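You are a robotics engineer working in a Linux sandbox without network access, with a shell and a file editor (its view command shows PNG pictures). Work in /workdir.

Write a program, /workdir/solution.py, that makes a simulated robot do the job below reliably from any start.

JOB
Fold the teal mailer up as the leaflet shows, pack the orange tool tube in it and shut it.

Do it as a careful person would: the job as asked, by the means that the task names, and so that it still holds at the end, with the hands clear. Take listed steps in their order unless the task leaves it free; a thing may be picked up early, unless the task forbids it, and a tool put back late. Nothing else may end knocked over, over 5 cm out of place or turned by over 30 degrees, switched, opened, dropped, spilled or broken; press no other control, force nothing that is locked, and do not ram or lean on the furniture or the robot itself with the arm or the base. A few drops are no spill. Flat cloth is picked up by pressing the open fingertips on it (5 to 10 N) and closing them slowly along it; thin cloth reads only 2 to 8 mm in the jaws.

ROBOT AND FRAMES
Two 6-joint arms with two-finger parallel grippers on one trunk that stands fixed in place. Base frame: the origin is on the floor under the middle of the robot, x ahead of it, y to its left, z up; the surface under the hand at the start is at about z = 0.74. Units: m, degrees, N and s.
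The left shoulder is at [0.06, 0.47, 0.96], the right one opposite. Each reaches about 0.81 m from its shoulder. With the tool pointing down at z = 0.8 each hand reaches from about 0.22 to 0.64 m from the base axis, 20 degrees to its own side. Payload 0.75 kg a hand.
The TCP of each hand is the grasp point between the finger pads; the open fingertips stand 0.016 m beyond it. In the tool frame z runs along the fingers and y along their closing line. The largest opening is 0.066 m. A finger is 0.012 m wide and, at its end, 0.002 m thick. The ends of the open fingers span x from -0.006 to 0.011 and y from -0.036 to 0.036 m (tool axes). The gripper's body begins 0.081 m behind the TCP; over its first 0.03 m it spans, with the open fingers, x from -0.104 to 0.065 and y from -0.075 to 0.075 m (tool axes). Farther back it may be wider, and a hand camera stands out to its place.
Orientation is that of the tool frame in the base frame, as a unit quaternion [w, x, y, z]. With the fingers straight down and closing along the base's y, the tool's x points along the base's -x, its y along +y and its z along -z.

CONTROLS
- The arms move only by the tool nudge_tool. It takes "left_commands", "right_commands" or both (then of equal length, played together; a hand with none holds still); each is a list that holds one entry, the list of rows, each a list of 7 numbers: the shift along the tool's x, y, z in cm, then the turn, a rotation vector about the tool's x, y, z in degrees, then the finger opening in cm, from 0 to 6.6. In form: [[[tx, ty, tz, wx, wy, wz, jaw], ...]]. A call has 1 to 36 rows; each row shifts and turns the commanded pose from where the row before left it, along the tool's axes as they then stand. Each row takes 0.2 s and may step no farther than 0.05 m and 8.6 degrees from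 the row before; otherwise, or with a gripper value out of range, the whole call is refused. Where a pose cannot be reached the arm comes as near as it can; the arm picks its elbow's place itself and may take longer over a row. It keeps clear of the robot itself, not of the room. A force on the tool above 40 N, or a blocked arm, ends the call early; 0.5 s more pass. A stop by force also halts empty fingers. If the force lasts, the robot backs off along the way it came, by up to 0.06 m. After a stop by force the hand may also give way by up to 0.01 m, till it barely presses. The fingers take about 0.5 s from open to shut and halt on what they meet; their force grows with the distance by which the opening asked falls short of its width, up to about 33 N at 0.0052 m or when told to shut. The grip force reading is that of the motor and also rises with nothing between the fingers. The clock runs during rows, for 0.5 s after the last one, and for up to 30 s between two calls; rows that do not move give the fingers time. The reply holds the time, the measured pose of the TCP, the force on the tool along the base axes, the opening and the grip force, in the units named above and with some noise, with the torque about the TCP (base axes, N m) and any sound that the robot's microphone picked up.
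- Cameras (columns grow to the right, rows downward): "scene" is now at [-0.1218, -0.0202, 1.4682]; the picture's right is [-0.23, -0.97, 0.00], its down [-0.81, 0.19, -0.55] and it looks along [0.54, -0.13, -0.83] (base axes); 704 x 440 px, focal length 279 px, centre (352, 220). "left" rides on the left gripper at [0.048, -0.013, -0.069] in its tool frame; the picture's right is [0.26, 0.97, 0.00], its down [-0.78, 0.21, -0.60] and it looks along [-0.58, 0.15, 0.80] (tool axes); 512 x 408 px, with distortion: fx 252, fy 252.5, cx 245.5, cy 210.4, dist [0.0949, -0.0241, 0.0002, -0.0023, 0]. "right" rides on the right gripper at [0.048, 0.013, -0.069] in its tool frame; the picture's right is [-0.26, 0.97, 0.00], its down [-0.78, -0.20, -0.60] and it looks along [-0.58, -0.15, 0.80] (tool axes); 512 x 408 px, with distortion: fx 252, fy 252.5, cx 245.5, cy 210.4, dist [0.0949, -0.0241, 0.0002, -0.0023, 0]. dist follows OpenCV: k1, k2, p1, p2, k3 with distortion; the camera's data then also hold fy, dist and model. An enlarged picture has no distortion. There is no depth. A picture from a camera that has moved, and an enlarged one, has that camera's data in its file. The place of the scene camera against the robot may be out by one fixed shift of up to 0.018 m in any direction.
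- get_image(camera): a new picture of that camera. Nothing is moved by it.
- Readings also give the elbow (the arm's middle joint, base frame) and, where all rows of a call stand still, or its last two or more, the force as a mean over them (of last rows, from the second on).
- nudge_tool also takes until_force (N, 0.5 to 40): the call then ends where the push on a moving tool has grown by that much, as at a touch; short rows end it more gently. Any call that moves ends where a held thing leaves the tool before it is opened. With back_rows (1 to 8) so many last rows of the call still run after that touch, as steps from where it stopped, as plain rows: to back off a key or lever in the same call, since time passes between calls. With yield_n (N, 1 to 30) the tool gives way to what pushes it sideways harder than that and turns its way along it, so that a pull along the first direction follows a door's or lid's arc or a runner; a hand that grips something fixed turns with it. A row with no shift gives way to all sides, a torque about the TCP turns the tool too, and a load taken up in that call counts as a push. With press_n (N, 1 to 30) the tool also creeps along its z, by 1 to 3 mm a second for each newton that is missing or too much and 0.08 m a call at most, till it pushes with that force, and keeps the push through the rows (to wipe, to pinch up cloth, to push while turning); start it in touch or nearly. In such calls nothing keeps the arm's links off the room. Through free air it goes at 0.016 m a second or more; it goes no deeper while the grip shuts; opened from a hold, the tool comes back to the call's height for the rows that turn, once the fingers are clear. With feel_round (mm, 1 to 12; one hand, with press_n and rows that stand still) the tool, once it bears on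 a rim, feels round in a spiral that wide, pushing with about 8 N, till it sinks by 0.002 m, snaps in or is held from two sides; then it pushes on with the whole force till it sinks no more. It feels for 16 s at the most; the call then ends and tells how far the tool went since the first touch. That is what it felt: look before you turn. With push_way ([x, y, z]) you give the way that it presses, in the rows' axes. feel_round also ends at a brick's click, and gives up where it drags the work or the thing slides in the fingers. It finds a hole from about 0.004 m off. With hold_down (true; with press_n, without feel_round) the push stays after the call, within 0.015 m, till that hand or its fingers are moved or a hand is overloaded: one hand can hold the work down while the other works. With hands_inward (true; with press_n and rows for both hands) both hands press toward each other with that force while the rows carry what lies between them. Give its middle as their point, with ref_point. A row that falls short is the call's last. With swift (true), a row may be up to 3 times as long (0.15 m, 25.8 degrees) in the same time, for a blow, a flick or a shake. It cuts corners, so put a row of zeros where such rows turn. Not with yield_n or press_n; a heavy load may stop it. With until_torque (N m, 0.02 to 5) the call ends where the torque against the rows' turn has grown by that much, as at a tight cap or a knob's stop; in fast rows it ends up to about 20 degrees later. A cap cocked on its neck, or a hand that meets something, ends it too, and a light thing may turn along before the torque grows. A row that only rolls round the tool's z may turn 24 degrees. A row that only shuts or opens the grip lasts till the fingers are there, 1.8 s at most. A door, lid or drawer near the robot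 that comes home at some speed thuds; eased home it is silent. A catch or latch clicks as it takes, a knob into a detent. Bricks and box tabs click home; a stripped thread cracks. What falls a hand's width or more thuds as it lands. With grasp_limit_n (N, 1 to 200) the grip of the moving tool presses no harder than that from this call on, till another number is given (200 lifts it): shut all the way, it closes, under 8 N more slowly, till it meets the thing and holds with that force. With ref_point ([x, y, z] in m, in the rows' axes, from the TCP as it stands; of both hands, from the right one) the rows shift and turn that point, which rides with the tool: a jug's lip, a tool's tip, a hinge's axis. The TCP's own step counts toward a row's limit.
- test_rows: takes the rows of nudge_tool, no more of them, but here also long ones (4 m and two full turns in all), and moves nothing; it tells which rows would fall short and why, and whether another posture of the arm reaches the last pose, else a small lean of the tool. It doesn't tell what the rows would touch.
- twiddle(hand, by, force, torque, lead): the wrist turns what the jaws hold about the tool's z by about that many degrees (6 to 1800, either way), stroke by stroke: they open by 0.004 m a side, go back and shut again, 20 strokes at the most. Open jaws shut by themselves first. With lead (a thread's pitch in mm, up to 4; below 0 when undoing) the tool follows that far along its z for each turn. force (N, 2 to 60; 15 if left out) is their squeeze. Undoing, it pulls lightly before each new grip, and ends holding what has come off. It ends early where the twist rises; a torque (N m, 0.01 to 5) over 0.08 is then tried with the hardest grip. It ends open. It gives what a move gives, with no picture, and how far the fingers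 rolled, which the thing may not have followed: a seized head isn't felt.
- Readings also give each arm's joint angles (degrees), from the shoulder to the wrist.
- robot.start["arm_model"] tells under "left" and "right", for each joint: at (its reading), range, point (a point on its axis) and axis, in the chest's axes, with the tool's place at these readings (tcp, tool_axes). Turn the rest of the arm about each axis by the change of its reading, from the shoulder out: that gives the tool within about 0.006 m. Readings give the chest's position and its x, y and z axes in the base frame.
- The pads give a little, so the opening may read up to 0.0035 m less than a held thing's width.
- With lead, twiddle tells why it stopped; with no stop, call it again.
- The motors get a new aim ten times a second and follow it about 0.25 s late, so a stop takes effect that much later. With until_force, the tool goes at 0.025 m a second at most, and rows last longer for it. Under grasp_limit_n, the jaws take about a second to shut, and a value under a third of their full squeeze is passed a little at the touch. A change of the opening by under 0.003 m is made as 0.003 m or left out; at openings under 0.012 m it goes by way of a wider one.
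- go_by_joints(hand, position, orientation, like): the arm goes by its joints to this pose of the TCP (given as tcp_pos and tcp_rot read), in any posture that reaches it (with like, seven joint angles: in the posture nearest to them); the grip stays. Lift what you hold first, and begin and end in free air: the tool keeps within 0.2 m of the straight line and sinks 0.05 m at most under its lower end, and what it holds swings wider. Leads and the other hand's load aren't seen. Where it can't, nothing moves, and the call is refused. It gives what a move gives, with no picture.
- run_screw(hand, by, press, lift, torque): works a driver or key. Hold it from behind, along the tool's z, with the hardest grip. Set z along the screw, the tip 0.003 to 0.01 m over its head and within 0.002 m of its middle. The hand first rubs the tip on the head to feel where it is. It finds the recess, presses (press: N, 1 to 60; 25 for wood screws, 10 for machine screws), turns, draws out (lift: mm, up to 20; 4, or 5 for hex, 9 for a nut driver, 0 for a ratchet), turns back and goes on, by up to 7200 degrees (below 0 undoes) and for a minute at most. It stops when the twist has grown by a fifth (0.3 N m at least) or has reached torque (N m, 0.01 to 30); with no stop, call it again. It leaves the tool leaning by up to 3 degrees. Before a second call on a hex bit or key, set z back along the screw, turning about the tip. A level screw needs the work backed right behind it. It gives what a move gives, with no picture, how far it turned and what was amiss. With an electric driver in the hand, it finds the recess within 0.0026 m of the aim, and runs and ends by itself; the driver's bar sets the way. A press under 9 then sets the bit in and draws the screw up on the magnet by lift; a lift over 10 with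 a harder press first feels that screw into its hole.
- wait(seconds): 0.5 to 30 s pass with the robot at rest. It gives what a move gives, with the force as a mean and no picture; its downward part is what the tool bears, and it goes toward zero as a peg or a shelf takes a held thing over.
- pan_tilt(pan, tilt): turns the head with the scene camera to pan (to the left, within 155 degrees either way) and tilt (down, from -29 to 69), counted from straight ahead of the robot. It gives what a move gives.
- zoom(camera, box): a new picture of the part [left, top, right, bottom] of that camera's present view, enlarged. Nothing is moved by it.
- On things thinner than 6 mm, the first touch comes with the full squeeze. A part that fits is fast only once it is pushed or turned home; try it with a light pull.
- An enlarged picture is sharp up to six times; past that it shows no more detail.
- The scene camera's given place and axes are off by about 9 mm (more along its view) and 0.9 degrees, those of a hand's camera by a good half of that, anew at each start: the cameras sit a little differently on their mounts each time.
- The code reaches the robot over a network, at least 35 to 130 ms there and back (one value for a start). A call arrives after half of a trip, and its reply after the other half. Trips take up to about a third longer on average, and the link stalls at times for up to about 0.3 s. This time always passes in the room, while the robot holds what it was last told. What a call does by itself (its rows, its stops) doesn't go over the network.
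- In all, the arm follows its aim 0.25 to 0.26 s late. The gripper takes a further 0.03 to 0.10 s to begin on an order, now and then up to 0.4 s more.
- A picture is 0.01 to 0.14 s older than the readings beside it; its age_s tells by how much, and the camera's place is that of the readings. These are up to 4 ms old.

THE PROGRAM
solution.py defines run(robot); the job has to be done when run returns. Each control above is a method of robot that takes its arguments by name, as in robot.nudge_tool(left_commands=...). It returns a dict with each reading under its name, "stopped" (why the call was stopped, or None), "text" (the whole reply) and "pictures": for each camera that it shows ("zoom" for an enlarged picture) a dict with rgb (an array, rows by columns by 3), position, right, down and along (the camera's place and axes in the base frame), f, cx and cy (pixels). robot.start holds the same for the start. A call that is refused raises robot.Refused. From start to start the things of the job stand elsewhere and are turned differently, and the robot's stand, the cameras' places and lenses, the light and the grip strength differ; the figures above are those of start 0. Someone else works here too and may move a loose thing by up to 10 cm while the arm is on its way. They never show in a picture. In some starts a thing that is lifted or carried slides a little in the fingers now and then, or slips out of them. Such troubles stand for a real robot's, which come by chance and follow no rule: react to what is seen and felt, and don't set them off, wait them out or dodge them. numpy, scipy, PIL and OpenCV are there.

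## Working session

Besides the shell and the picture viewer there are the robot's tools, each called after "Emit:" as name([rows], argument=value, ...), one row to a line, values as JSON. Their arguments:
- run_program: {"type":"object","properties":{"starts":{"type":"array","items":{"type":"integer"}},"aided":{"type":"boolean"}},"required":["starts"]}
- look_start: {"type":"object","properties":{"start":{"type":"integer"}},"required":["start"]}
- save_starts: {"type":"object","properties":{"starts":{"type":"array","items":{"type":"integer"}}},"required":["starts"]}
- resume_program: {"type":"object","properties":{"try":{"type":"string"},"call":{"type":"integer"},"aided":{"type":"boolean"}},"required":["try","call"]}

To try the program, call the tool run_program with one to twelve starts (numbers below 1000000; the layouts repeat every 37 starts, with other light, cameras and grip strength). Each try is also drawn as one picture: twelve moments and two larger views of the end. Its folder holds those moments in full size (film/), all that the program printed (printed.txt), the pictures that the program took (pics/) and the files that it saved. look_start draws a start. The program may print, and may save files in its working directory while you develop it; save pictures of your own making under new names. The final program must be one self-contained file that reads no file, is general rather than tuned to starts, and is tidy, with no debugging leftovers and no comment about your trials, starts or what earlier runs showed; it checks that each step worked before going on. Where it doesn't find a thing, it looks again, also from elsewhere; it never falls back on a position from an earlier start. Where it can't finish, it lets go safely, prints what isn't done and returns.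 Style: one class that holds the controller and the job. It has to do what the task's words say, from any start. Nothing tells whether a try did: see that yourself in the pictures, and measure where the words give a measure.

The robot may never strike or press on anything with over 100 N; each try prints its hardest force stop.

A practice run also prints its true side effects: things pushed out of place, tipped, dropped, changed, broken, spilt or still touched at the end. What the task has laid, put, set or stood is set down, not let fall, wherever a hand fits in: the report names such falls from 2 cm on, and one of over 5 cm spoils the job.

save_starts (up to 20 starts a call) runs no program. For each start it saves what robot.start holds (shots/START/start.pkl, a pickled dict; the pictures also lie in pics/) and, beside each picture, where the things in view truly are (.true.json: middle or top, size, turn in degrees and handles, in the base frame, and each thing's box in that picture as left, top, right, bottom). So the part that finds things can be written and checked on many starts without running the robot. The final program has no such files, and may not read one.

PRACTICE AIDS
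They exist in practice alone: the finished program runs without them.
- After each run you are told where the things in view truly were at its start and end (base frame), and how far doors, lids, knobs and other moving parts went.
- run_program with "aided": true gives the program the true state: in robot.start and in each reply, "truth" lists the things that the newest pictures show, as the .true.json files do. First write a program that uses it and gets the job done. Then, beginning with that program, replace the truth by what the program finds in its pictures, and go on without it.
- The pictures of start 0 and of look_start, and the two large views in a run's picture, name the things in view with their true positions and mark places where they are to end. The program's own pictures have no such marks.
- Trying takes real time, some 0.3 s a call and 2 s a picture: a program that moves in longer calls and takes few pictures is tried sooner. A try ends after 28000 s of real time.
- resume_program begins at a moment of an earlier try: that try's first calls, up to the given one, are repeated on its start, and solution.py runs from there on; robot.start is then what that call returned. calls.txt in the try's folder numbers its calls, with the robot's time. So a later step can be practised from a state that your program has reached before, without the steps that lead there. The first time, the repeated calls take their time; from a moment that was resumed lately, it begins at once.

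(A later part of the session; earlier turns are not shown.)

```bash
cd /workdir && cat see.py
```

```text
import cv2
from scipy.ndimage import map_coordinates
from scipy.optimize import least_squares
from ctl import *


def blank():
    """The panels of the flat mailer (mm; u toward the lid, v to the left): parent, crease point and axis, outline."""
    def both(half):
        return half + [(u, -v) for u, v in half[::-1]]

    panels = {'floor': (None, (0, 0), (0, 0), both([(-56.5, 93.5), (56.5, 93.5)])),
              'front wall': ('floor', (-56.5, 0), (0, 1), both([(-110.5, 90.5), (-56.5, 90.5)])),
              'back wall': ('floor', (56.5, 0), (0, -1), both([(56.5, 90.5), (109.7, 90.5)])),
              'lid': ('back wall', (109.7, 0), (0, -1), both([(109.7, 82.5), (219, 82.5)])),
              'tuck': ('lid', (219, 0), (0, -1), both([(219, 77.7), (247, 77.7), (256, 75.5), (264.8, 67.2), (267.5, 56)]))}
    ear = [(60.3, 90.5), (60.3, 141), (63, 143.8), (92.2, 143.8), (106.4, 119), (108.3, 90.5)]
    for hand, side in SIDE.items():
        for name, parent, outline in (
                ('front ear', 'front wall', [(-u, v) for u, v in ear]), ('back ear', 'back wall', ear),
                ('outer', 'floor', [(-58.5, 93.5), (58.5, 93.5), (58.5, 147), (-58.5, 147)]),
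                ('top', hand + ' outer', [(-54.5, 147), (54.5, 147), (54.5, 154), (-54.5, 154)]),
                ('inner', hand + ' top', [(-54, 154), (54, 154), (51, 206.4), (-51, 206.4)]),
                ('wing', 'lid', [(113, 82.5), (120.4, 98.5), (127.6, 106.3), (143.5, 118.2), (160.5, 127), (198.3, 127),
                                 (214.2, 82.5)])):
            panels[f'{hand} {name}'] = parent, (0, side * outline[0][1]), (side, 0), [(u, side * v) for u, v in outline]
    return panels


def slabs():
    """Each panel as a 3 mm slab: its bounding planes, which of them are cut edges, and points along its rims."""
    planes, cut, rims = np.zeros((len(PANELS), 12, 4)), np.zeros((len(PANELS), 12), bool), []
    planes[:] = 0, 0, 1, 1.5
    planes[:, 0, 2] = -1
    for i, (name, (_, _, _, outline)) in enumerate(PANELS.items()):
        corners = np.c_[outline, np.zeros(len(outline))]
        creases = [(np.r_[at, 0], np.r_[axis, 0]) for other, (parent, at, axis, _) in PANELS.items()
                   if parent and name in (other, parent)]
        for k, (a, b) in enumerate(zip(corners, np.roll(corners, 1, 0)), 2):
            length = np.linalg.norm(b - a)
            along = (b - a) / length
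            out = np.cross(along, Z) * np.sign(np.cross(along, Z) @ (a - corners.mean(0)))
            planes[i, k] = *out, out @ a
            cut[i, k] = all(np.abs(np.cross([a - at, b - at], axis)).max() > 0.1 for at, axis in creases)
            for s in np.linspace(3, length - 3, int(length / 4.5)):
                point = a + s * along
                u, v = np.abs(point[:2])
                notch, tab = name == 'front wall' and v < 13, v > 206 and 17 < u < 43
                rims += [[i, *(point + z * Z), *along] for z in (-1.5, 1.5) if not (notch or tab)]
    return planes, cut, np.array(rims)


PANELS = blank()
FLAT = dict.fromkeys(PANELS, 0.)
PLANES, CUT, RIMS = slabs()


def folded(angles):
    """Rotation and shift of each panel from the flat blank, and its crease's axis and point, in the mailer's frame."""
    frames = {None: (np.eye(3), np.zeros(3), None, None)}
    for name, (parent, at, axis, _) in PANELS.items():
        R, t = frames[parent][:2]
        at, axis = np.r_[at, 0.], np.r_[axis, 0.]
        fold = turn(axis, angles[name])
        frames[name] = R @ fold, t + R @ (at - fold @ at), R @ axis, t + R @ at
    R, t, axes, points = (np.array([frames[name][k] for name in PANELS]) for k in range(4))
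    return R, t + 1.5 * Z, axes, points + 1.5 * Z


def carried_by(name):
    return {name} | carried_by(PANELS[name][0]) if name else set()


CHAIN = np.array([[crease in carried_by(name) for crease in PANELS] for name in PANELS])


def camera_pose(picture):
    u, _, v = np.linalg.svd(np.c_[picture['right'], picture['down'], picture['along']])
    return np.array(picture['position']), u @ v


def project(picture, points):
    """Pixels of points given in the camera's axes."""
    depth = np.maximum(points[..., 2], 1e-6)
    x, y = points[..., 0] / depth, points[..., 1] / depth
    if 'dist' in picture:
        k1, k2, p1, p2, k3 = picture['dist']
        r = np.minimum(x * x + y * y, 2.2)
        gain = 1 + r * (k1 + r * (k2 + r * k3))
        x, y = x * gain + 2 * p1 * x * y + p2 * (r + 2 * x * x), y * gain + p1 * (r + 2 * y * y) + 2 * p2 * x * y
    return np.stack([picture['cx'] + picture['f'] * x, picture['cy'] + picture.get('fy', picture['f']) * y], -1) - 0.5


def sample(image, pixels, beyond=0):
    return map_coordinates(image, [pixels[..., 1], pixels[..., 0]], order=1, cval=beyond)


def colours(picture):
    """Add maps of the teal tint's strength, of what is teal, and of the grey things (arms, deck) that hide it."""
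    rgb = cv2.GaussianBlur(picture['rgb'].astype('f4'), (0, 0), 0.6)
    high, low = rgb.max(2), rgb.min(2)
    tint = np.maximum(np.minimum(rgb[..., 1], rgb[..., 2]) - rgb[..., 0], 0)
    grey = cv2.morphologyEx(((high - low < 0.2 * high + 5) & (high < 150)).astype('u1'), cv2.MORPH_OPEN, np.ones((5, 5)))
    return dict(picture, tint=tint, teal=np.clip((tint / (high + 10) - 0.2) / 0.15, 0, 1), grey=grey.astype('f4'))


def cast(frames, eye, rays):
    """How far along each ray (in ray lengths) the card is met first, and whether that is on a teal face."""
    R, t = frames[:2]
    room = (PLANES[..., 3] - np.einsum('pkj,pij,pi->pk', PLANES[..., :3], R, eye - t)).astype('f4')[..., None]
    rate = np.einsum('pkj,pij->pki', PLANES[..., :3], R).astype('f4') @ rays.T.astype('f4') + np.float32(1e-9)
    reach = room / rate
    entry = np.where(rate < 0, reach, 0)
    first = entry.max(1)
    first[(first >= np.where(rate > 0, reach, 9).min(1)) | (first <= 0)] = 9
    panel, index = first.argmin(0), np.arange(len(rays))
    depth = first[panel, index]
    return depth, (depth < 9) & ~CUT[panel, entry[panel, :, index].argmax(1)]


def borders(picture, eye, view, frames):
    """The points of the card's rims at which teal is seen to end: panel, place, pixel, and the way out of the teal."""
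    panel = RIMS[:, 0].astype(int)
    R = frames[0][panel]
    points, along = np.einsum('nij,nj->ni', R, RIMS[:, 1:4]) + frames[1][panel], np.einsum('nij,nj->ni', R, RIMS[:, 4:])
    rays = points - eye
    across = np.cross(rays, along)
    across *= ((rays @ view[:, 2]) / picture['f'] / (np.linalg.norm(across, axis=1) + 1e-9))[:, None]
    pixels = project(picture, rays @ view)
    keep = np.flatnonzero((rays @ view[:, 2] > 30) & (pixels > 4).all(1) & (pixels < np.array(picture['rgb'].shape[1::-1]) - 5).all(1))
    (near, teal), (other_near, other) = (cast(frames, eye, rays[keep] + k * across[keep]) for k in (-0.3, 0.3))
    edge = (teal != other) & (np.minimum(near, other_near) > 1 - 4 / np.linalg.norm(rays[keep], axis=1))
    keep, across = keep[edge], across[keep[edge]] * np.where(teal[edge], 1, -1)[:, None]
    wide = cast(frames, eye, rays[keep] - 2.5 * across)[1] & ~cast(frames, eye, rays[keep] + 2.5 * across)[1]
    keep, across = keep[wide], across[wide]
    tangent = project(picture, (rays[keep] + along[keep]) @ view) - pixels[keep]
    out = tangent[:, ::-1] * [1, -1] / np.linalg.norm(tangent, axis=1)[:, None]
    out *= np.sign(((project(picture, (rays[keep] + across) @ view) - pixels[keep]) * out).sum(1))[:, None]
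    return panel[keep], points[keep], pixels[keep], out


def offsets(picture, pixels, out, span):
    """How far out from each pixel the teal does end, whether such an end was found, and whether the place is hidden."""
    steps = np.arange(-span - 3, span + 3.1, 0.5)
    line = pixels[:, None] + out[:, None] * steps[:, None]
    teal, tint, index = sample(picture['teal'], line, np.nan), sample(picture['tint'], line), np.arange(len(pixels))
    drop = np.nan_to_num(teal[:, 3:-9] - teal[:, 9:-3])
    best = (drop * np.exp(-0.5 * (steps[6:-6] / span) ** 2)).argmax(1)
    window = tint[index[:, None], best[:, None] + np.arange(13)]
    level = window[:, :2].mean(1) + 1e-3
    window = np.minimum.accumulate(np.minimum(window / level[:, None], 1), axis=1)
    offset = steps[best] - 0.25 + 0.5 * window.sum(1)
    hidden = sample(picture['grey'], pixels + out * (offset[:, None] + 4)) > 0.3
    found = (drop[index, best] > 0.6) & ~hidden
    return offset, found, hidden | (sample(picture['grey'], pixels - 3 * out) > 0.3)


def fit(picture, camera, pose, angles, doubt, spans=(14, 9, 6, 4, 3, 3)):
    """Fit the mailer's pose and crease angles to a picture; doubt is how far each may be off (mm, degrees).

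    Gives the pose, the angles, per panel the counts of border points met and missed, and the fit's covariance."""
    (origin, axes), angles, moved = pose, dict(angles), np.zeros(len(doubt))
    for span in spans:
        eye, view, frames = 1000 * (camera[0] - origin) @ axes, axes.T @ camera[1], folded(angles)
        panel, points, pixels, out = borders(picture, eye, view, frames)
        offset, found, hidden = offsets(picture, pixels, out, span)
        slope = np.stack([((project(picture, (points + 0.1 * a - eye) @ view) - pixels) * out).sum(1) * 10 for a in np.eye(3)], 1)
        swing = np.einsum('npi,ni->np', np.cross(frames[2], points[:, None] - frames[3]), slope) * CHAIN[panel]
        J = np.c_[slope, np.radians(np.c_[np.cross(points, slope), swing])]
        step = np.zeros(len(doubt))
        for _ in range(4):
            weight = 0.5 * found / (1 + ((offset - J @ step) / max(0.6, span / 4)) ** 2)
            stiffness = J.T @ (J * weight[:, None]) + np.diag(doubt ** -2.)
            step = np.linalg.solve(stiffness, J.T @ (weight * offset) - moved / doubt ** 2)
        moved += step
        origin, axes = origin + axes @ step[:3] / 1000, axes @ turn(step[3:6], 1)
        angles = {name: angles[name] + change for name, change in zip(PANELS, step[6:])}
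    met = found & (np.abs(offset - J @ step) < 1.5)
    counts = [dict(zip(PANELS, np.bincount(panel, kind, len(PANELS)))) for kind in (met, ~met & ~hidden)]
    return (origin, axes), angles, *counts, np.linalg.inv(stiffness)


def corners(angles):
    """The corners of each panel in the mailer's frame."""
    R, t = folded(angles)[:2]
    return [np.array(outline) @ R[i, :, :2].T + t[i] for i, (*_, outline) in enumerate(PANELS.values())]


def block(low, high):
    return np.array([[x, y, z] for x in (low[0], high[0]) for y in (low[1], high[1]) for z in (low[2], high[2])])


def heading_of(axes):
    return np.degrees(np.arctan2(axes[1, 0], axes[0, 0]))


CELL = 0.003
GRID = np.dstack(np.broadcast_arrays(np.arange(0, 0.85, CELL)[:, None], np.arange(-0.55, 0.6, CELL), TABLE))


def from_above(picture, camera, image, beyond=0):
    """A map of the picture, laid out on the grid of the table top."""
    return sample(image.astype('f4'), project(picture, (GRID - camera[0]) @ camera[1]), beyond)


def cover(votes, camera, near, solids, headings):
    """The pose on the table at which convex solids, each given with the index of its map, cover the most votes."""
    best = -np.inf, None, 0
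    for heading in headings:
        axes = turn(Z, heading)
        rays = [(kind, near + points @ axes.T / 1000 - camera[0]) for kind, points in solids]
        shadows = [(kind, (camera[0] + r * (TABLE - camera[0][2]) / r[:, 2:] - near)[:, 1::-1] / CELL)
                   for kind, r in sorted(rays, key=lambda solid: -np.linalg.norm(solid[1].mean(0)))]
        half = int(max(np.abs(shadow).max() for _, shadow in shadows)) + 2
        shape = np.zeros((2 * half + 1, 2 * half + 1), 'u1')
        for kind, shadow in shadows:
            cv2.fillConvexPoly(shape, cv2.convexHull((16 * (shadow + half)).astype('i4')), kind + 1, shift=4)
        score = sum(cv2.filter2D(vote, -1, (shape == kind + 1).astype('f4'), borderType=cv2.BORDER_CONSTANT)
                    for kind, vote in enumerate(votes))
        if score.max() > best[0]:
            best = score.max(), (GRID[np.unravel_index(score.argmax(), score.shape)], axes), score.max() / (shape > 0).sum()
    return best[1:]


def search(picture, camera, near, angles, headings):
    """The pose at which the mailer's outline best covers what is teal, and how well it does."""
    vote = from_above(picture, camera, 2 * picture['teal'] - 1 + picture['grey'])
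    return cover([vote], camera, near, [(0, points) for points in corners(angles)], headings)


def redness(picture):
    red, green, _ = cv2.split(picture['rgb'].astype('f4'))
    return (red - green) / (red + 10)


def search_tube(picture, camera, near, headings, lifted, wood):
    """The pose at which the tube best covers what is redder than the wood or is white, and its cap what is black."""
    hue, strength, light = cv2.split(cv2.cvtColor(picture['rgb'].astype('f4') / 255, cv2.COLOR_RGB2HSV))
    orange = np.clip((redness(picture) - wood - 0.07) / 0.06, 0, 1) * (np.abs(hue - 26) < 11) * (light > 0.3)
    white = (strength < 0.25) & (light > 0.5)
    votes = [from_above(picture, camera, image, -0.5) for image in (2 * orange + 0.6 * white - 0.5, (light < 0.3) - 0.5)]
    body, cap = block((-65, -13, 0), (52, 13, 26)) + lifted * Z, block((52, -13, 0), (65, 13, 27)) + lifted * Z
    return cover(votes, camera, near, [(0, body), (1, cap)], headings)


def doubts(pose, angle=1e-3, loose=(), wide=15):
    return np.r_[pose, [wide if name in loose else angle if name != 'floor' else 1e-3 for name in PANELS]]


def share(result):
    """Of the border points of a fit that are not hidden, the share that were met."""
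    met, missed = (sum(count.values()) for count in result[2:4])
    return met / (met + missed + 10)


def merit(result):
    return sum(result[2].values()) - 0.7 * sum(result[3].values())


# Places (mm above the table) and leans from which the left hand's camera looks at the flat blank.
WIDE_VIEWS = [((380, 70, 200), (40, 45, 5)), ((360, 200, 160), (120, 25, -125)), ((290, 90, 180), (145, 55, 130))]
CLOSE_VIEWS = [((340, 240, 120), (55, 40, -135)), ((320, 220, 200), (115, 50, 55)), ((340, 100, 200), (30, 50, 25))]
FLIPPED_VIEWS = [((370, 240, 140), (45, 50, -130)), ((380, 190, 110), (125, 55, -80)), ((300, 260, 200), (100, 55, 100))]
# How far an arm's joint readings, its foot and its camera's mount may be off; then the same for the scene camera.
ARM_DOUBT = np.r_[np.radians([0.5, 1, 1, 2, 2, 3]), np.tile([0.005] * 3 + [0.009] * 3, 2)]
SCENE_DOUBT = np.array([0.015] * 3 + [0.016] * 3)


class Eyes(Ctl):
    # ---------------------------------------------------------------- seeing

    def picture(self, points=None):
        """A new picture of the scene camera, enlarged round these points, and where that camera truly is."""
        if points is None:
            picture = self.wide = self.robot.get_image(camera='scene')['pictures']['scene']
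        else:
            place, view = self.true_camera('scene', self.wide, None, self.fault['scene'])
            pixels, size = project(self.wide, (points - place) @ view), np.array(self.wide['rgb'].shape[1::-1])
            half = size * np.clip(((np.ptp(pixels, axis=0) + 18) / size).max(), 1 / 6, 1) / 2
            middle = np.clip((pixels.min(0) + pixels.max(0)) / 2, half, size - half)
            picture = self.robot.zoom(camera='scene', box=[float(a) for a in (*(middle - half), *(middle + half))])['pictures']['zoom']
        return colours(picture), self.true_camera('scene', picture, None, self.fault['scene'])

    def true_camera(self, name, picture, q, fault):
        place, view = camera_pose(picture)
        tilt = Rotation.from_rotvec(fault[-3:]).as_matrix()
        if name == 'scene':
            return place + fault[:3], tilt @ view
        (p, R), (true_p, true_R) = forward(name, q)[:2], self.true_tcp(name, q, fault)
        return true_p + true_R @ ((place - p) @ R + fault[12:15]), true_R @ tilt @ R.T @ view

    def extent(self):
        return self.origin + np.vstack(corners(self.angles)) @ self.axes.T / 1000

    def find_mailer(self, headings, pans=(0, 25, -25)):
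        """Search the whole bench for the mailer, turning the head if need be."""
        for pan in pans:
            if pan != self.pan:
                self.pan, self.reply = pan, self.robot.pan_tilt(pan=pan, tilt=55)
            picture, camera = self.picture()
            for _ in range(1 + (max(self.angles.values()) > 30)):
                (self.origin, self.axes), score = search(picture, camera, self.origin, self.angles, headings)
            if score > 0.4:
                return
        raise RuntimeError('the mailer is not to be seen')

    def sight(self, name):
        """Take a picture of the flat blank and keep it for finding out how the robot's readings err."""
        if name == 'scene':
            picture, q = self.picture(self.extent())[0], None
        else:
            picture, q = colours(self.robot.get_image(camera=name)['pictures'][name]), self.joints(name)
        self.sights.append(dict(name=name, picture=picture, q=q, place=len(self.places) - 1, merit=0))
        self.match(self.sights[-1], anew=True)

    def match(self, sight, anew=False):
        """Fit the blank in a kept picture; keep the best fit as its pose in that camera's axes, with its weight."""
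        picture = sight['picture']
        camera = self.true_camera(sight['name'], picture, sight['q'], self.fault[sight['name']])
        poses = [(self.origin, self.axes)]
        if anew:
            poses.append(search(picture, camera, self.origin, FLAT, heading_of(self.axes) + np.arange(-10, 11, 4))[0])
        for pose in poses:
            result = fit(picture, camera, pose, FLAT, doubts([30, 30, 30, 5, 5, 5]), (24, 16, 12, 8, 5, 3, 3, 3)[0 if anew else 3:])
            if share(result) > 0.65 and merit(result) > max(50, sight['merit']):
                (origin, axes), lever = result[0], np.eye(6)
                lever[:3, 3:] = np.radians(np.cross(np.eye(3), 1000 * (origin - camera[0]) @ axes).T)
                spread = result[4][:6, :6] + lever @ np.diag([0.3] * 3 + [0.05] * 3) ** 2 @ lever.T * (sight['name'] != 'scene')
                sight.update(merit=merit(result), pose=((origin - camera[0]) @ camera[1], camera[1].T @ axes),
                             weight=np.linalg.inv(np.linalg.cholesky(spread)))

    def adjust(self):
        """Find the errors of both arms and all cameras, and the blank's places, that best explain all sights."""
        doubt = np.r_[ARM_DOUBT, ARM_DOUBT, SCENE_DOUBT]
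        good = [sight for sight in self.sights if sight['merit']]

        def split(x):
            return dict(left=x[:18], right=x[18:36], scene=x[36:42]), x[42:].reshape(-1, 3)

        def errors(x):
            (fault, places), rows = split(x), [x[:42] / doubt]
            for sight in good:
                p, R = self.true_camera(sight['name'], sight['picture'], sight['q'], fault[sight['name']])
                (*place, heading), (shift, tilt) = places[sight['place']], sight['pose']
                axes = turn(Z, heading)
                miss = sight['weight'] @ np.r_[1000 * (p + R @ shift - [*place, TABLE]) @ axes, np.degrees(rotvec(axes.T @ R @ tilt))]
                rows.append(miss / (1 + miss @ miss / 25) ** 0.25)
            return np.concatenate(rows)

        x = np.concatenate([self.fault['left'], self.fault['right'], self.fault['scene'], *self.places])
        x = least_squares(errors, x, x_scale=np.r_[doubt, np.tile([0.01, 0.01, 1], len(self.places))], max_nfev=12, ftol=1e-3).x
        self.fault, places = split(x)
        self.places = list(places)
        self.origin, self.axes = np.array([*places[-1][:2], TABLE]), turn(Z, places[-1][2])
        self.note('adjust', len(good), len(self.sights), errors(x)[42:].std())

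    def calibrate(self, *rounds):
        """Look at the flat blank through every camera, and learn from that how the arms' readings err."""
        for _ in range(3):
            first = len(self.sights)
            self.places.append(np.r_[self.origin[:2], heading_of(self.axes)])
            self.sight('scene')
            for views, near in rounds:
                for place, leaning in views:
                    ways = {h: [self.base(h, np.array(place) / 1000, lean(*leaning), 66)] for h in SIDE}
                    if place == views[0][0]:
                        self.reach(ways, near=near)
                    else:
                        self.move(ways, hold=1)
                    for h in SIDE:
                        self.sight(h)
                self.leave(*SIDE, up=1)
            self.sight('scene')
            before, after = self.sights[first], self.sights[-1]
            if before['merit'] and after['merit'] and np.linalg.norm(before['pose'][0] - after['pose'][0]) < 0.012:
                break
            del self.sights[first:], self.places[-1]
            self.find_mailer(range(-90, 91, 5))
        else:
            raise RuntimeError('the blank cannot be measured')
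        for _ in range(2):
            self.adjust()
            for sight in self.sights[first:]:
                self.match(sight)
        self.adjust()

    def look(self, *creases, find=True):
        """Measure where the mailer is and how it is folded; the named creases may stand at any angle."""
        loose = {name for crease in creases for name in self.guesses(crease)[0]}
        doubt = doubts([8, 8, 0.3, 0.2, 0.2, 2.5], 3, loose)
        for _ in range(2):
            picture, camera = self.picture(self.extent())
            best = fit(picture, camera, (self.origin, self.axes), self.angles, doubt)
            for crease in creases:
                pose, angles = best[:2]
                best = max(best, *(fit(picture, camera, pose, {**angles, **guess}, doubt, (12, 7, 4, 3))
                                   for guess in self.guesses(crease)), key=merit)
            best = fit(picture, camera, *best[:2], doubts([4, 4, 0.3, 0.2, 0.2, 1], 2), (4, 3, 3))
            self.seen(best)
            if share(best) > 0.6:
                (origin, axes), angles, met = best[:3]
                self.origin, self.axes = np.array([*origin[:2], TABLE]), turn(Z, heading_of(axes))
                self.angles.update({name: angles[name] for name in PANELS if name in loose or met[name] > 5})
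                return
            if not find:
                break
            self.find_mailer(heading_of(self.axes) + np.arange(-45, 46, 5), [self.pan])
        raise RuntimeError('the mailer is not where it was expected')

    @staticmethod
    def guesses(crease):
        """Angles from which to try fitting a crease, or the three creases of a hand's side flap."""
        if crease in SIDE:
            return [{crease + ' outer': outer, crease + ' top': bend, crease + ' inner': bend}
                    for outer in range(0, 91, 18) for bend in range(0, 91, 15)]
        return [{crease: angle} for angle in range(-45 if 'ear' in crease else 0, 150 if 'wall' in crease else 115, 12)]

    def spot_tube(self, near, lifted=0):
        """The likeliest pose of the tube (x is its long axis) about a place and mm above the table, and whether it is sure."""
        view = self.picture(near + lifted / 1000 * Z + block((-0.12, -0.12, 0), (0.12, 0.12, 0.03)))
        (place, axes), _ = search_tube(*view, near, range(0, 360, 12), lifted, self.wood)
        pose, score = search_tube(*view, place, heading_of(axes) + np.arange(-8, 9, 2), lifted, self.wood)
        self.note('tube', *1000 * pose[0][:2], heading_of(pose[1]), 100 * score)
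        return pose, score > 0.3

    def find_tube(self):
        """Look for the tube where it was last, then all over the bench."""
        places = [np.array([x, y, TABLE]) for x in (0.5, 0.3) for y in (0.12, 0.4, -0.2)]
        for near in [self.tube[0], *places] if self.tube else places:
            pose, sure = self.spot_tube(near)
            if np.linalg.norm(pose[0] - near) > 0.05:
                pose, sure = self.spot_tube(pose[0])
            if sure:
                self.tube = pose
                return
        raise RuntimeError('the tube is not to be seen')

    def study_bench(self):
        """Find the gap at the bench's left edge, how near the leaflet's foot comes, and how red the wood looks."""
        picture, camera = self.picture(block((0.28, -0.15, TABLE), (0.74, 0.42, TABLE)))
        high, low = (from_above(picture, camera, image) for image in (picture['rgb'].max(2), picture['rgb'].min(2)))
        x, y = GRID[:, 0, 0], GRID[0, :, 1]
        dark = np.convolve((high < 55)[(x > 0.28) & (x < 0.6)].mean(0), [0.25, 0.5, 0.25], 'same') * (np.abs(y - 0.22) < 0.18)
        gap = (dark > 0.6 * dark.max()) & (np.abs(y - y[dark.argmax()]) < 0.012)
        self.gap = y[gap].mean() if dark.max() > 0.2 else 0.27
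        white = cv2.morphologyEx(((low > 0.8 * high) & (low > 140)).astype('u1'), cv2.MORPH_CLOSE, np.ones((3, 3)))
        white = cv2.morphologyEx(white, cv2.MORPH_OPEN, np.ones((9, 9)))[:, np.abs(y) < 0.1].any(1) & (x > 0.45)
        self.foot = x[white].min() if white.any() else x[-1]
        red = redness(picture)
        self.wood = np.median(red[(red > 0.07) & (red < 0.35)])
        self.note('bench', 1000 * self.gap, 1000 * self.foot, 100 * dark.max(), 100 * self.wood)
```

```bash
cd /workdir && cat ops.py
```

```text
from see import *

ENDS = {'back': 1, 'front': -1}


class Ops(Eyes):
    # --------------------------------------------------- holding and sliding

    def approach(self, ways, **options):
        """Bring hands near the mailer, and make sure that it is still where it was."""
        origin, axes = self.origin, self.axes
        self.reach(ways, **options)
        self.look()
        if np.linalg.norm(self.origin - origin) > 0.008 or abs(heading_of(axes.T @ self.axes)) > 4:
            raise RuntimeError('the mailer has been moved')

    def hold_down(self, spots, force=16):
        """Set closed fingertips on the card and press it to the table."""
        way = lambda h, up, push=0: self.at(h, spots[h][0] + up * Z, spots[h][1], 0, -push * Z)
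        self.approach({h: [way(h, 87), way(h, 60)] for h in spots})
        self.move({h: [way(h, 11)] for h in spots}, 100, 1)
        self.move({h: [way(h, 0), way(h, 0, force)] for h in spots}, 30, 2)

    def hold(self, hand, spot, leaning, force=16):
        self.hold_down({hand: (spot, lean(*leaning))}, force)
        self.look()

    def let_go(self, *hands):
        self.move({h: [self.rise(h, 1), self.rise(h, 10)] for h in hands}, 40)
        self.leave(*hands)

    def back_off(self):
        """Ease all pressure, open the jaws a little and draw the hands back along their fingers, then home."""
        self.resync()
        for hand in sorted(SIDE, key=lambda h: -abs(self.where(h)[1])):
            tip, R, q = self.goal[hand]
            if np.linalg.norm(tip - self.home(hand, q)[0]) > 0.04:
                jaw = min(self.width(hand) + 25, 66) if self.width(hand) > 1 else 0
                try:
                    self.move({hand: [(tip + 0.002 * Z, R, jaw, 0 * Z), (tip + 0.01 * Z - 0.06 * R[:, 2], R, jaw, 0 * Z)]}, 50)
                    self.leave(hand, up=60)
                except (RuntimeError, self.robot.Refused):
                    self.jump(hand, self.home(hand, REST))

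    def slide(self, x, y):
        """Drag the mailer square to the robot at this place, with a hand on each side."""
        start, heading = self.origin, heading_of(self.axes)
        early = np.sign(start[0] - x)      # turn it where it is farthest from the leaflet
        poses = [(start + (k + early * k * (1 - k)) * ([x, y, TABLE] - start), turn(Z, (1 - k) * heading))
                 for k in np.linspace(0, 1, 7)]
        spots, ways = {}, {}
        for hand in SIDE:
            if self.angles[hand + ' outer'] > 15:
                places = [(-5, 90, 57)] if self.latched(hand) else [(-15, 55, 3)]
            elif self.angles['back wall'] > 15:
                places = [(0, 170, 3), (35, 170, 3), (-35, 170, 3)]
            else:
                places = [(0, 115, 3), (40, 115, 3), (-40, 115, 3), (80, 115, 3), (170, 100, 3), (170, 60, 3)]
            for place, leaning in product(places, ((90, 20, 90), (110, 32, 90), (90, 8, 90), (130, 40, 110))):
                way = [self.at(hand, place, lean(*leaning), 0, -7 * Z, pose=pose) for pose in poses]
                if min(point[0][0] for point in way) > 0.285 and self.within_reach(hand, way):
                    spots[hand], ways[hand] = (place, lean(*leaning)), way[1:]
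                    break
            else:
                raise RuntimeError(f'the {hand} hand finds no hold on the mailer')
        self.hold_down(spots, 7)
        self.move(ways, 50, 2)
        self.origin, self.axes = poses[-1]
        lead = np.zeros(3)      # the arms are soft, so they have to aim beyond the place
        for _ in range(4):
            self.look()
            miss = self.misplaced(x, y)
            if (np.abs(miss) < [3, 2.5, 1]).all():
                break
            lead = np.clip(lead - miss, -16, 16)
            pose = poses[-1][0] + [*lead[:2] / 1000, 0], turn(Z, lead[2])
            self.move({h: [self.at(h, *spots[h], 0, -7 * Z, pose=pose)] for h in SIDE}, 30, 2)
        self.move({h: [(np.r_[self.true_tip(h)[0][:2], self.goal[h][0][2]], *self.stay(h)[1:])] for h in SIDE})
        self.let_go(*SIDE)

    def misplaced(self, x, y):
        return np.r_[1000 * (self.origin[:2] - [x, y]), heading_of(self.axes)]

    def pry(self, hand, hinge, length, top, R, near=UPRIGHT):
        """Push the lower finger against a flat panel's outer edge and carry that edge up by friction."""
        finger = np.sign(R[1, 1])

        def spot(r, z, inward=0, down=0):
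            return self.at(hand, (hinge[0], hinge[1] + r, z), R, 66, (0, -inward, -down), finger)

        self.reach({hand: [spot(length + 10, 80), spot(length + 9, 10)]}, near=near)
        self.move({hand: [spot(length + 7, 2), spot(length + 6, -2, 0, 3)]}, 30, 2)
        z = self.where(hand, finger)[2]
        self.move({hand: [spot(length - 1.5, z - 0.8, 4, 1), spot(length - 1.5, z - 0.8, 9)]}, 20, 2)
        r = self.where(hand, finger)[1] - hinge[1] - 1.5
        self.note('pry', z, r + 1.5 - length, shot=1)
        arc = [(a, np.interp(a, [20, 50], [9, 3])) for a in (4, 9, 14, 20, *np.linspace(28, top, 4))]
        self.move({hand: [spot(r * cos(a) + 1.5 * sin(a), z + 1.5 + r * sin(a) - 1.5 * cos(a), f * cos(a), f * sin(a))
                          for a, f in arc]}, 30, 5)
        self.note('pried', shot=1)
        self.move({hand: [spot((r + 12) * cos(top), (r + 12) * sin(top)), spot(length + 15, 25)]}, 80)

    # ------------------------------------------------------ the end walls

    def fork(self, hand, wall, r, v, behind, jaw=66, push=(0, 0, 0), lag=0):
        """The outer fingertip behind the wall at that angle, the hand reaching in from the side."""
        rise, swing = (np.interp(wall, (0, 20, 45, 75, 115, 140), row) for row in (
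            (34, 28, 10, 0, 0, -5), (0, 3, 22, 30, 31, 32)))
        F = turn(-Y, wall)
        R = turn(-Y, wall - lag) @ turn(X, rise) @ turn(Z, -swing) @ lean(90, 90)
        return self.at(hand, np.array([56.5, 0, 1.5]) + F @ [r, v, -behind], R, jaw, F @ push, finger=1)

    def fold_wall(self, end):
        self.end = ENDS[end]
        self.hold('right', *(((-16, 10, 3), (0, 0, -168)) if end == 'back' else ((14, 22, 3), (40, 4, -3))))
        self.raise_wall('left', end + ' wall', f'left {end} ear')
        self.tip_wall('left')
        self.press_wall('right', end + ' wall')

    def raise_wall(self, hand, wall, ear):
        """Pry the ear up, lift the wall by it, then get a finger behind the wall itself and grip it."""
        way = lambda a, v, behind=2, r=42, jaw=66: self.fork(hand, a, r, v, behind, jaw, lag=min(a / 4, 5, 16 - a / 3))
        first = np.clip(self.angles[wall] - 8 + 1.1 * min(self.angles[ear], 0), 9, 55)
        if self.angles[wall] > 15:
            self.reach({hand: [way(first, 200, -50, 90), way(first, 165)]}, near=-UPRIGHT)
        else:
            if self.angles[ear] < 9:
                self.pry(hand, (78, 90.5), 53.5, 36, lean(90, 15))
                self.leave(hand, up=30)
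                self.look(ear)
                if self.angles[ear] < 7:
                    raise RuntimeError(f'the {ear} did not come up')
            self.reach({hand: [way(0, 200, -60, 38), way(0, 165, -14, 38)]}, near=-UPRIGHT)
            self.move({hand: [way(0, 145, -5, 38), way(0, 120, -2, 38), way(0, 89, -1, 38)]}, 50, 1)
            self.note('under', *self.where(hand, 1), shot=1)
            self.move({hand: [way(a, 88, r=38) for a in (10, 20, 30, 42)]}, 25, 3)
            self.note('up', *self.where(hand, 1), shot=1)
            self.move({hand: [way(20, 92)]}, 30)
        self.move({hand: [way(first, 96), way(first, 76)]}, 30, 1)
        self.note('in', *self.where(hand, 1), shot=1)
        arc = ((25, 76), (40, 76, 2, 42, 55), (55, 76, 2, 43, 32), (62, 76, 2, 43, 12))
        self.follow(hand, [way(*a) for a in arc if a[0] > first], rounds=2)
        self.note('arc', *self.where(hand, 1), shot=1)
        self.move({hand: [way(62, 76, 3, 43, 0)]}, hold=3, trim=0)
        self.note('grip', *self.where(hand), self.width(hand), shot=1)
        if self.width(hand) < 1:
            raise RuntimeError(f'the {wall} is not in the jaws')

    def tip_wall(self, hand):
        """Lead the gripped wall past the upright; the push toward its crease keeps the floor on the table."""
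        def way(a):
            down, lag, drive = (np.interp(a, (55, 80, 100, 140), row) for row in ((2, 18, 20, 10), (-5, -8, -4, 8), (1, 4, 6, 10)))
            return self.fork(hand, a, 43, 77, 1.5, 0, (-down, 0, drive), lag)

        holder = OTHER[hand]
        self.move({hand: [way(70), way(82)]}, 20, 1, 20)
        self.move({holder: [self.rise(holder, 1), self.rise(holder, 10)]}, 40)
        tip, R, _ = self.goal[holder]
        self.move({holder: [(tip + self.axes @ step, R, 0, 0 * Z) for step in ([-0.02, 0, 0.07], [-0.03, 0.18 * SIDE[holder], 0.1])]})
        self.leave(holder, up=10)
        self.note('alone', *self.where(hand), shot=1)
        self.move({hand: [way(a) for a in (95, 108, 122, 135)]}, 20, 1, 20)
        self.note('tipped', *self.where(hand), self.width(hand))

    def press_wall(self, hand, wall, most=145.5):
        """Take the tipped wall over from the other hand and press it so far that it springs back to upright."""
        def way(a, force=0, gap=0):
            return self.at(hand, np.array([56.5, 0, 1.5]) + turn(-Y, a) @ [43, 5, -2 - gap], R, 0, -force * Z)

        other, R, force, dwell = OTHER[hand], lean(65, 20), 14, 0
        away = [self.fork(other, 135, 43, 77, 8, 16, lag=7), self.fork(other, 135, 85, 155, 8, 16, lag=7)]
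        self.look(wall)
        if self.angles[wall] < 115:
            raise RuntimeError(f'the {wall} has slipped from the jaws')
        self.reach({hand: [self.at(hand, (50, 170, 150), R), self.at(hand, (45, 5, 80), R), way(133, 0, 14)]})
        self.move({hand: [way(134), way(137, force)]}, 30, 1)
        self.move({other: away}, 80)
        self.leave(other, up=30)
        for _ in range(9):
            self.move({hand: [way(most + 3, force)]}, 25, 4)
            self.look(wall)
            short = most - self.angles[wall]
            self.note('pressed', force, short, *self.where(hand))
            dwell += short < 2
            if dwell == 3 or short > 25:
                break
            force = np.clip(force + 0.9 * np.clip(short, -4, 5), 9, 27)
        self.move({hand: [way(140, 6), way(120, 2), way(100), way(85), way(80, 0, 10)]}, 30)
        self.angles[wall] = 88
        self.move({hand: [self.at(hand, (85, 60, 70), R), self.at(hand, (85, 190, 130), R)]})
        self.leave(hand, up=10)

    def nudge_wall(self, end, to):
        """Push a standing wall in or out to an angle; the crease's friction keeps part of that."""
        hand, now = 'left', self.angles[end + ' wall']
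        R, side = turn(-Y, 84) @ turn(Z, -33) @ lean(90, 90), np.sign(to - now)

        def way(wall, v, r=40, push=0):
            F = turn(-Y, wall)
            return self.at(hand, np.array([56.5, 0, 1.5]) + F @ [r, v, -3 * side], R, 0, F @ Z * push * side)

        self.hold('right', (-12, 22, 3), (140, 7, 183))
        self.end, clear = ENDS[end], now - 24 * side
        self.reach({hand: [way(clear, 200, 125), way(clear, 140, 80)]}, near=-UPRIGHT)
        self.move({hand: [way(clear, 72)]}, 80)
        self.move({hand: [way(to, 72, push=3)]}, 30, 8)
        self.note('pushed', *self.where(hand), shot=1)
        self.move({hand: [way(now - 12 * side, 72)]}, 15)
        self.move({hand: [way(clear, 72), way(clear, 150, 85)]}, 80)
        self.leave(hand, up=30)
        self.let_go('right')

    def fold_ear(self, hand, end):
        """Sweep the ear inward with one finger, low down so that its wall stays put, then pinch it to the wall."""
        def way(n, v, jaw, r=24, wall=84, push=(0, 0, 0)):
            F = turn(-Y, wall)
            R = turn(-Y, 85) @ turn(Z, -32) @ lean(90, 90)
            return self.at(hand, np.array([56.5, 0, 1.5]) + F @ [r, v, n], R, jaw, F @ push, -1)

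        self.hold(OTHER[hand], (-12, 22, 3), (140, 7, 183))
        self.end, ear = ENDS[end], min(self.angles[f'{hand} {end} ear'], 0)
        back = 53 * sin(ear) - 14
        self.reach({hand: [way(0, 200, 0, 130), way(back, 180, 0, 80)]}, near=-UPRIGHT)
        self.move({hand: [way(back, 170, 0, 55), way(back, 90 + 38 * cos(ear), 0)]}, 100, 1)
        for a in ((back / 2, 130, 0), (4, 133, 14), (19, 127, 30), (29, 115, 42), (32, 100, 46), (30, 86, 44, 25), (22, 75, 36, 26)):
            self.move({hand: [way(*a)]}, 35, 1)
            self.note('sweep', shot=a[0] in (19, 32, 22))
        self.move({hand: [way(3, 75, 0, 26, 89, (0, -3, 0))]}, hold=3)
        self.note('pinched', *self.where(hand), self.width(hand), shot=1)
        self.move({hand: [way(22, 74, 36, 25, 89), way(26, 100, 36, 25, 89), way(24, 160, 36, 75)]}, 60)
        self.leave(hand, up=30)
        self.let_go(OTHER[hand])

    # ----------------------------------------------------- the side walls

    @staticmethod
    def astride(tilt, pitch):
        """The tool across a side wall, leaning outward, its camera bracket toward the front."""
        return lean(90, tilt) @ turn(Y, pitch) @ turn(Z, 180)

    def roller(self, hand, outer, bend, r, push, s=42, tilt=None, jaw=None):
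        """One fingertip on the side flap's last panel and the other behind its outer wall, at these crease angles."""
        way = lambda a: np.array([0, cos(a), sin(a)])
        hinge = np.array([-26, 93.5, 1.5])
        inner = hinge + 53.5 * way(outer) + 7 * way(outer + bend / 2) + s * way(outer + bend) - 2 * way(outer + bend + 90)
        if tilt is None:
            span = inner - (hinge + r * way(outer) - 2 * way(outer + 90))
            tilt, jaw = np.degrees(np.arctan2(span[2], -span[1])), np.linalg.norm(span) - 1.5
        return self.at(hand, inner, self.astride(max(tilt, 5), 11), jaw, (0, *push), finger=1)

    def latched(self, hand):
        return self.angles[hand + ' outer'] > 82 and self.angles[hand + ' top'] + self.angles[hand + ' inner'] > 160

    def fold_side(self, hand):
        self.hold(OTHER[hand], (-10, 30, 3), (125, 22, 75))
        if self.angles[hand + ' outer'] < 25:
            self.raise_side(hand)
        self.roll_side(hand)
        self.latch_side(hand)
        self.let_go(OTHER[hand])

    def raise_side(self, hand):
        """Pry the flap's end up, reach under it and stand the outer wall up."""
        flat = lambda v, z: self.at(hand, (-10, v, z), self.astride(57, 0), 66, finger=-1)

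        def way(a, tilt, gap=0, r=42):
            p = np.array([-10, 93.5, 1.5]) + turn(X, a) @ [0, r, -2.5 - gap]
            return self.at(hand, p, self.astride(tilt, 0), 66, finger=-1)

        self.pry(hand, (0, 150), 56.5, 55, self.astride(15, 0), -UPRIGHT)
        self.move({hand: [flat(235, 40)]}, 80)
        self.look(hand)
        if self.angles[hand + ' top'] + self.angles[hand + ' inner'] + 2 * self.angles[hand + ' outer'] < 7:
            raise RuntimeError(f'the {hand} flap did not come up')
        self.move({hand: [flat(222, 6)]}, 80)
        self.move({hand: [flat(205, 3), flat(190, 4), flat(170, 10), flat(150, 14), flat(135, 14)]}, 40, 1)
        self.note('under', *self.where(hand, -1), shot=1)
        self.move({hand: [way(45, 50), way(65, 44), way(84, 36)]}, 40, 5)
        self.note('up', *self.where(hand, -1), shot=1)
        self.move({hand: [way(60, 40), way(40, 44), way(40, 44, 6), way(40, 50, 18, 125)]}, 80)
        self.note('free', shot=1)

    def roll_side(self, hand):
        """Roll the flap over the ears and down inside them."""
        way = lambda *a, **k: self.roller(hand, *a, **k)
        self.move({hand: [way(25, 16, 0, (0, 0), s=75, tilt=60, jaw=50), way(31, 16, 0, (0, 0), s=40, tilt=64, jaw=50)]}, 80)
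        for a in ((58, 28, 0, (-2, 0)), (74, 48, 0, (-3, -1))):
            self.move({hand: [way(*a, s=40, tilt=64, jaw=52)]}, 40, 1, 20)
            self.note('roll', *a[:2], *self.where(hand, 1), shot=a[0] > 60)
        for a in ((85, 75, 44, (-5, -2)), (87, 110, 38, (-5, -4)), (87, 140, 25, (-5, -4)), (88, 158, 17, (-4, -1))):
            self.move({hand: [way(*a)]}, 30, 1, 20)
            self.note('roll', *a[:2], *self.where(hand, 1), shot=1)

    def latch_side(self, hand):
        """Pinch the doubled wall, so that its tabs stand over their slots, then press its top till they click in."""
        def way(z, push=0, jaw=0, u=-26, v=90, tilt=5):
            return self.at(hand, (u, v, z), self.astride(tilt, 11), jaw, push * Z)

        for z in (19, 21, 23):
            self.move({hand: [way(z, 2)]}, 30, 3)
            self.note('pinch', *self.where(hand), self.width(hand), shot=1)
            if self.width(hand) < 11.5:
                break
        self.move({hand: [way(z - 2, -6), way(z - 6, -22)]}, 20, 4, grasp_limit_n=10)
        self.note('shear', *self.where(hand), self.width(hand), shot=1)
        self.move({hand: [way(z - 6, -6), way(z - 6, 0, 26)]}, hold=1, grasp_limit_n=200)
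        top = lambda z, push=0: way(z, push, 0, -15, 87.5, 8)
        self.move({hand: [way(70, 0, 26), top(68)]}, 80, 1)
        self.note('open', shot=1)
        self.move({hand: [top(57, -4), top(56, -18)]}, 30, 4)
        self.note('seated', *self.where(hand), shot=1)
        self.move({hand: [top(57), top(75)]}, 50)
        self.leave(hand, up=30)

    # ------------------------------------------------------------ the tube

    def take_tube(self, hand, R):
        """Grip the tube across its middle."""
        place = self.tube[0]
        way = lambda back, jaw: (place + 0.011 * Z - back / 1000 * R[:, 2], R, jaw, 0 * Z)
        self.reach({hand: [way(110, 56), way(60, 56)]})
        (seen, _), sure = self.spot_tube(place)
        if sure and np.linalg.norm(seen - place) > 0.012:
            raise RuntimeError('the tube has been moved')
        self.move({hand: [way(0, 56)]}, 60, 1)
        self.move({hand: [way(0, 0)]}, hold=4)
        self.note('took', self.width(hand), shot=1)

    def carry(self, hand, way, speed=100):
        for point in way:
            if self.width(hand) < 20:
                raise RuntimeError('the tube is not in the jaws')
            self.move({hand: [point]}, speed, 1)

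    def park_tube(self):
        """Carry the tube, just above the bench, out of the blank's way; the right hand passes it on if need be."""
        (place, axes), heading = self.tube, heading_of(self.tube[1])
        leanings = sorted(product(range(0, 56, 5), (0, 8, -8, 15, -15)), key=lambda a: a[0] + 2 * abs(a[1]))
        for hand, goal in (('left', self.parking), ('right', np.array([0.38, 0.02, TABLE]))):
            for (pitch, side), azimuth, swing in product(leanings, (heading, heading + 180), (30, 0, 60, -30)):
                R = turn(axes[:, 0], side) @ lean(azimuth, pitch, azimuth + 180 * (pitch > 20))
                point = lambda p, z, share=0: (p + z / 1000 * Z, turn(Z, share * swing * SIDE[hand]) @ R, 0, 0 * Z)
                way = [point(place, 36), point(np.minimum(place, [0.45, 1, 1]), 36), point(goal, 36, 1), point(goal, 18, 1)]
                if cos(azimuth) < 0.3 and self.within_reach(hand, [point(place, 11), *way]):
                    self.take_tube(hand, R)
                    self.carry(hand, way)
                    self.carry(hand, [point(goal, 10, 1)], 30)
                    self.tube = goal, axes
                    tip, R, _ = self.goal[hand]
                    self.move({hand: [(tip, R, 45, 0 * Z), (tip, R, 45, 0 * Z), (tip - 0.04 * R[:, 2], R, 45, 0 * Z)]}, 80)
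                    return self.leave(hand, up=40)
        raise RuntimeError('the tube is out of reach')

    def pack_tube(self):
        """Lay the tube across the box, having seen how it sits in the jaws."""
        hand, R = 'left', lean(170, 12, -90)
        way = lambda u, v, z, jaw=0: self.at(hand, (u, v, z), R, jaw)
        self.take_tube(hand, lean(0, 0, heading_of(self.tube[1]) % 180 - 180))
        self.carry(hand, [self.rise(hand, 15), way(-30, 290, 40), way(-35, 230, 90), way(-25, 0, 90)])
        tip = self.true_tip(hand)[0]
        (seen, _), sure = self.spot_tube(np.array([*tip[:2], TABLE]), 1000 * (tip[2] - TABLE) - 11)
        self.look()
        v = np.clip(1000 * (tip - seen) @ self.axes[:, 1], -35, 35) if sure else 0
        self.note('offset', v)
        self.carry(hand, [way(-20, v, 80), way(-9, v, 35)], 60)
        self.carry(hand, [way(-9, v, 14)], 30)
        self.tube = self.origin, self.axes
        self.note('down', *self.where(hand), shot=1)
        self.move({hand: [way(-9, v, 14, 33)]}, hold=2)
        self.move({hand: [way(-12, v, 65, 33), way(-30, 0, 100, 33), way(-40, 170, 130, 33)]}, 100)
        self.leave(hand, up=10)

    # ------------------------------------------------------------- the lid

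    def fold_wing(self, hand):
        """With the lid's top in the other hand, sweep the wing forward with one finger and pinch it to the lid."""
        holder, R = OTHER[hand], turn(-Y, 90) @ turn(Z, -15) @ lean(90, 90)
        top = lambda v, z, jaw, push=0, u=57: self.at(holder, (u, v, z), lean(90, 38, 90), jaw, -push * Z)
        way = lambda n, out, jaw, z=122, push=0: self.at(hand, (56.5 - n, 82.5 + out, z), R, jaw, -push * Y, -1)
        self.approach({holder: [top(140, 250, 50), top(20, 232, 50)]})
        self.move({holder: [top(-15, 167, 50)]}, 80)
        self.move({holder: [top(-15, 167, 0)]}, hold=3)
        self.move({holder: [top(-15, 167, 0, 4, 66), top(-15, 166, 0, 9, 70)]}, hold=1)
        self.note('lid held', *self.where(holder), self.width(holder), shot=1)
        self.reach({hand: [way(-18, 120, 0, 160), way(-20, 70, 0, 135)]}, near=-UPRIGHT)
        for n, out, jaw, push in ((-18, 34, 0, 0), (2, 34, 14, 0), (16, 28, 30, 2), (24, 17, 42, 3), (25, 4, 46, 4),
                                  (22, -10, 44, 5), (15, -20, 36, 5)):
            self.move({hand: [way(n, out, jaw, push=push)]}, 35, 1)
            self.note('wing', shot=n in (24, 15))
        self.move({hand: [way(-5, -24, 0, push=3)]}, hold=3)
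        self.note('pinched', self.width(hand), shot=1)
        self.robot.wait(seconds=2)
        self.move({hand: [way(14, -22, 36), way(22, 10, 40, 124), way(20, 70, 40, 140)]}, 60)
        self.leave(hand, up=30)
        self.move({holder: [top(-15, 167, 0), top(-15, 167, 30), top(20, 232, 30), top(140, 250, 30)]}, 80)
        self.leave(holder, up=1)

    def shut_lid(self):
        way = lambda v, z, push=0: self.at('right', (-5, v, z), lean(95, 35, 90), 0, -push * Z)
        self.approach({'right': [way(180, 130), way(90, 75)]})
        self.move({'right': [way(90, 57), way(90, 57, 13)]}, 30, 2)
        self.look()
        self.fold_tuck('left')
        self.lead_lid('left')
        self.let_go('right')

    def fold_tuck(self, hand):
        """Bend the tuck flap forward in the jaws; it must stay springy, for its push on the front wall keeps the lid shut."""
        def way(tuck, tool, jaw, push=0, gap=0, r=33):
            p = 109.3 * Z + r * along(tuck) + (2 + gap) * along(tuck - 90)
            return self.at(hand, p + [56.5, 20, 54.7], turn(-Y, tool) @ lean(90, 19, -90), jaw, -push * p / np.linalg.norm(p), 1)

        self.reach({hand: [self.at(hand, (50, 150, 245), lean(90, 19, -90), 40), way(0, 0, 40, gap=18, r=68)]})
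        self.move({hand: [way(0, 0, 40, gap=18)]}, 80)
        self.move({hand: [way(0, 0, 0, gap=-1)]}, hold=3)
        self.note('grip', self.width(hand), shot=1)
        self.move({hand: [way(tuck, tool, 0, push) for tuck, tool, push in (
            (15, 20, 3), (40, 45, 8), (70, 65, 10), (90, 72, 12), (105, 76, 14))]}, 30, 8, 20)
        self.note('tuck', shot=1)
        self.move({hand: [way(55, 55, 0), way(50, 50, 24, gap=9), way(50, 50, 24, gap=9, r=70), way(15, 15, 0, r=70)]}, 50)
        self.note('bent', shot=1)

    def lead_lid(self, hand, bent=46, most=113):
        """Lead lid and tuck flap down with a fingertip on each, till the flap's end is inside the front wall."""
        hinge = np.array([56.5, -10, 54.7])

        def pose(tilt):
            side = np.interp(tilt, (0, 22), (30, 8))
            return turn(-Y, tilt) @ lean(90, side, -90), 5.3 * sin(side) * along(tilt)

        def way(lid, tuck, push=0, gap=0, spare=0, r=35):
            tilt = np.clip(lid + tuck / 2 - 90, 0, 28)
            R, corner = pose(tilt)
            p = 109.3 * along(lid) + r * along(lid + tuck) + (1.5 + gap) * along(lid + tuck - 90)
            jaw = (p @ along(lid + 90) + 1.5) / cos(lid - tilt) - 1.4 + spare
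            return self.at(hand, hinge + p + corner + 0.8 * along(tilt + 90), R, jaw, -push * p / np.linalg.norm(p), -1)

        self.move({hand: [way(0, bent - 25, gap=6, spare=20, r=66), way(0, bent - 18, gap=6, spare=20, r=40)]}, 60)
        for a in ((3, bent + 4, 1, 0, 14, 40), (6, 66, 2, 0, 12, 40), (8, 84, 4, 0, 10, 38), (8, 100, 4, 0, 5), (12, 108, 4),
                  (22, 108, 4), (33, 108, 4), (44, 110, 4), (54, most, 4), (61, most, 4), (67, most - 2, 4, 0, 0, 33),
                  (71, 109, 4, 0, 0, 30), (74, 106, 4, 0, 0, 25)):
            self.follow(hand, [way(*a)], rounds=0 if a[0] < 50 else 1)
            self.note('shut', *a[:2], self.width(hand), shot=a[0] in (8, 33) or a[0] > 50)
        R, corner = pose(28)
        for a, force in ((76, 2), (84, 4), (90, 9)):
            p = hinge + 86 * along(a) + 2 * along(a - 90) + corner
            self.move({hand: [self.at(hand, p, R, 60, force * along(a + 90), 1)]}, 30, 1 if a < 90 else 10, trim=0.5)
            self.note('shut', a, shot=1)
        self.move({hand: [self.rise(hand, 1), self.rise(hand, 50)]}, 40)
        self.leave(hand)
```

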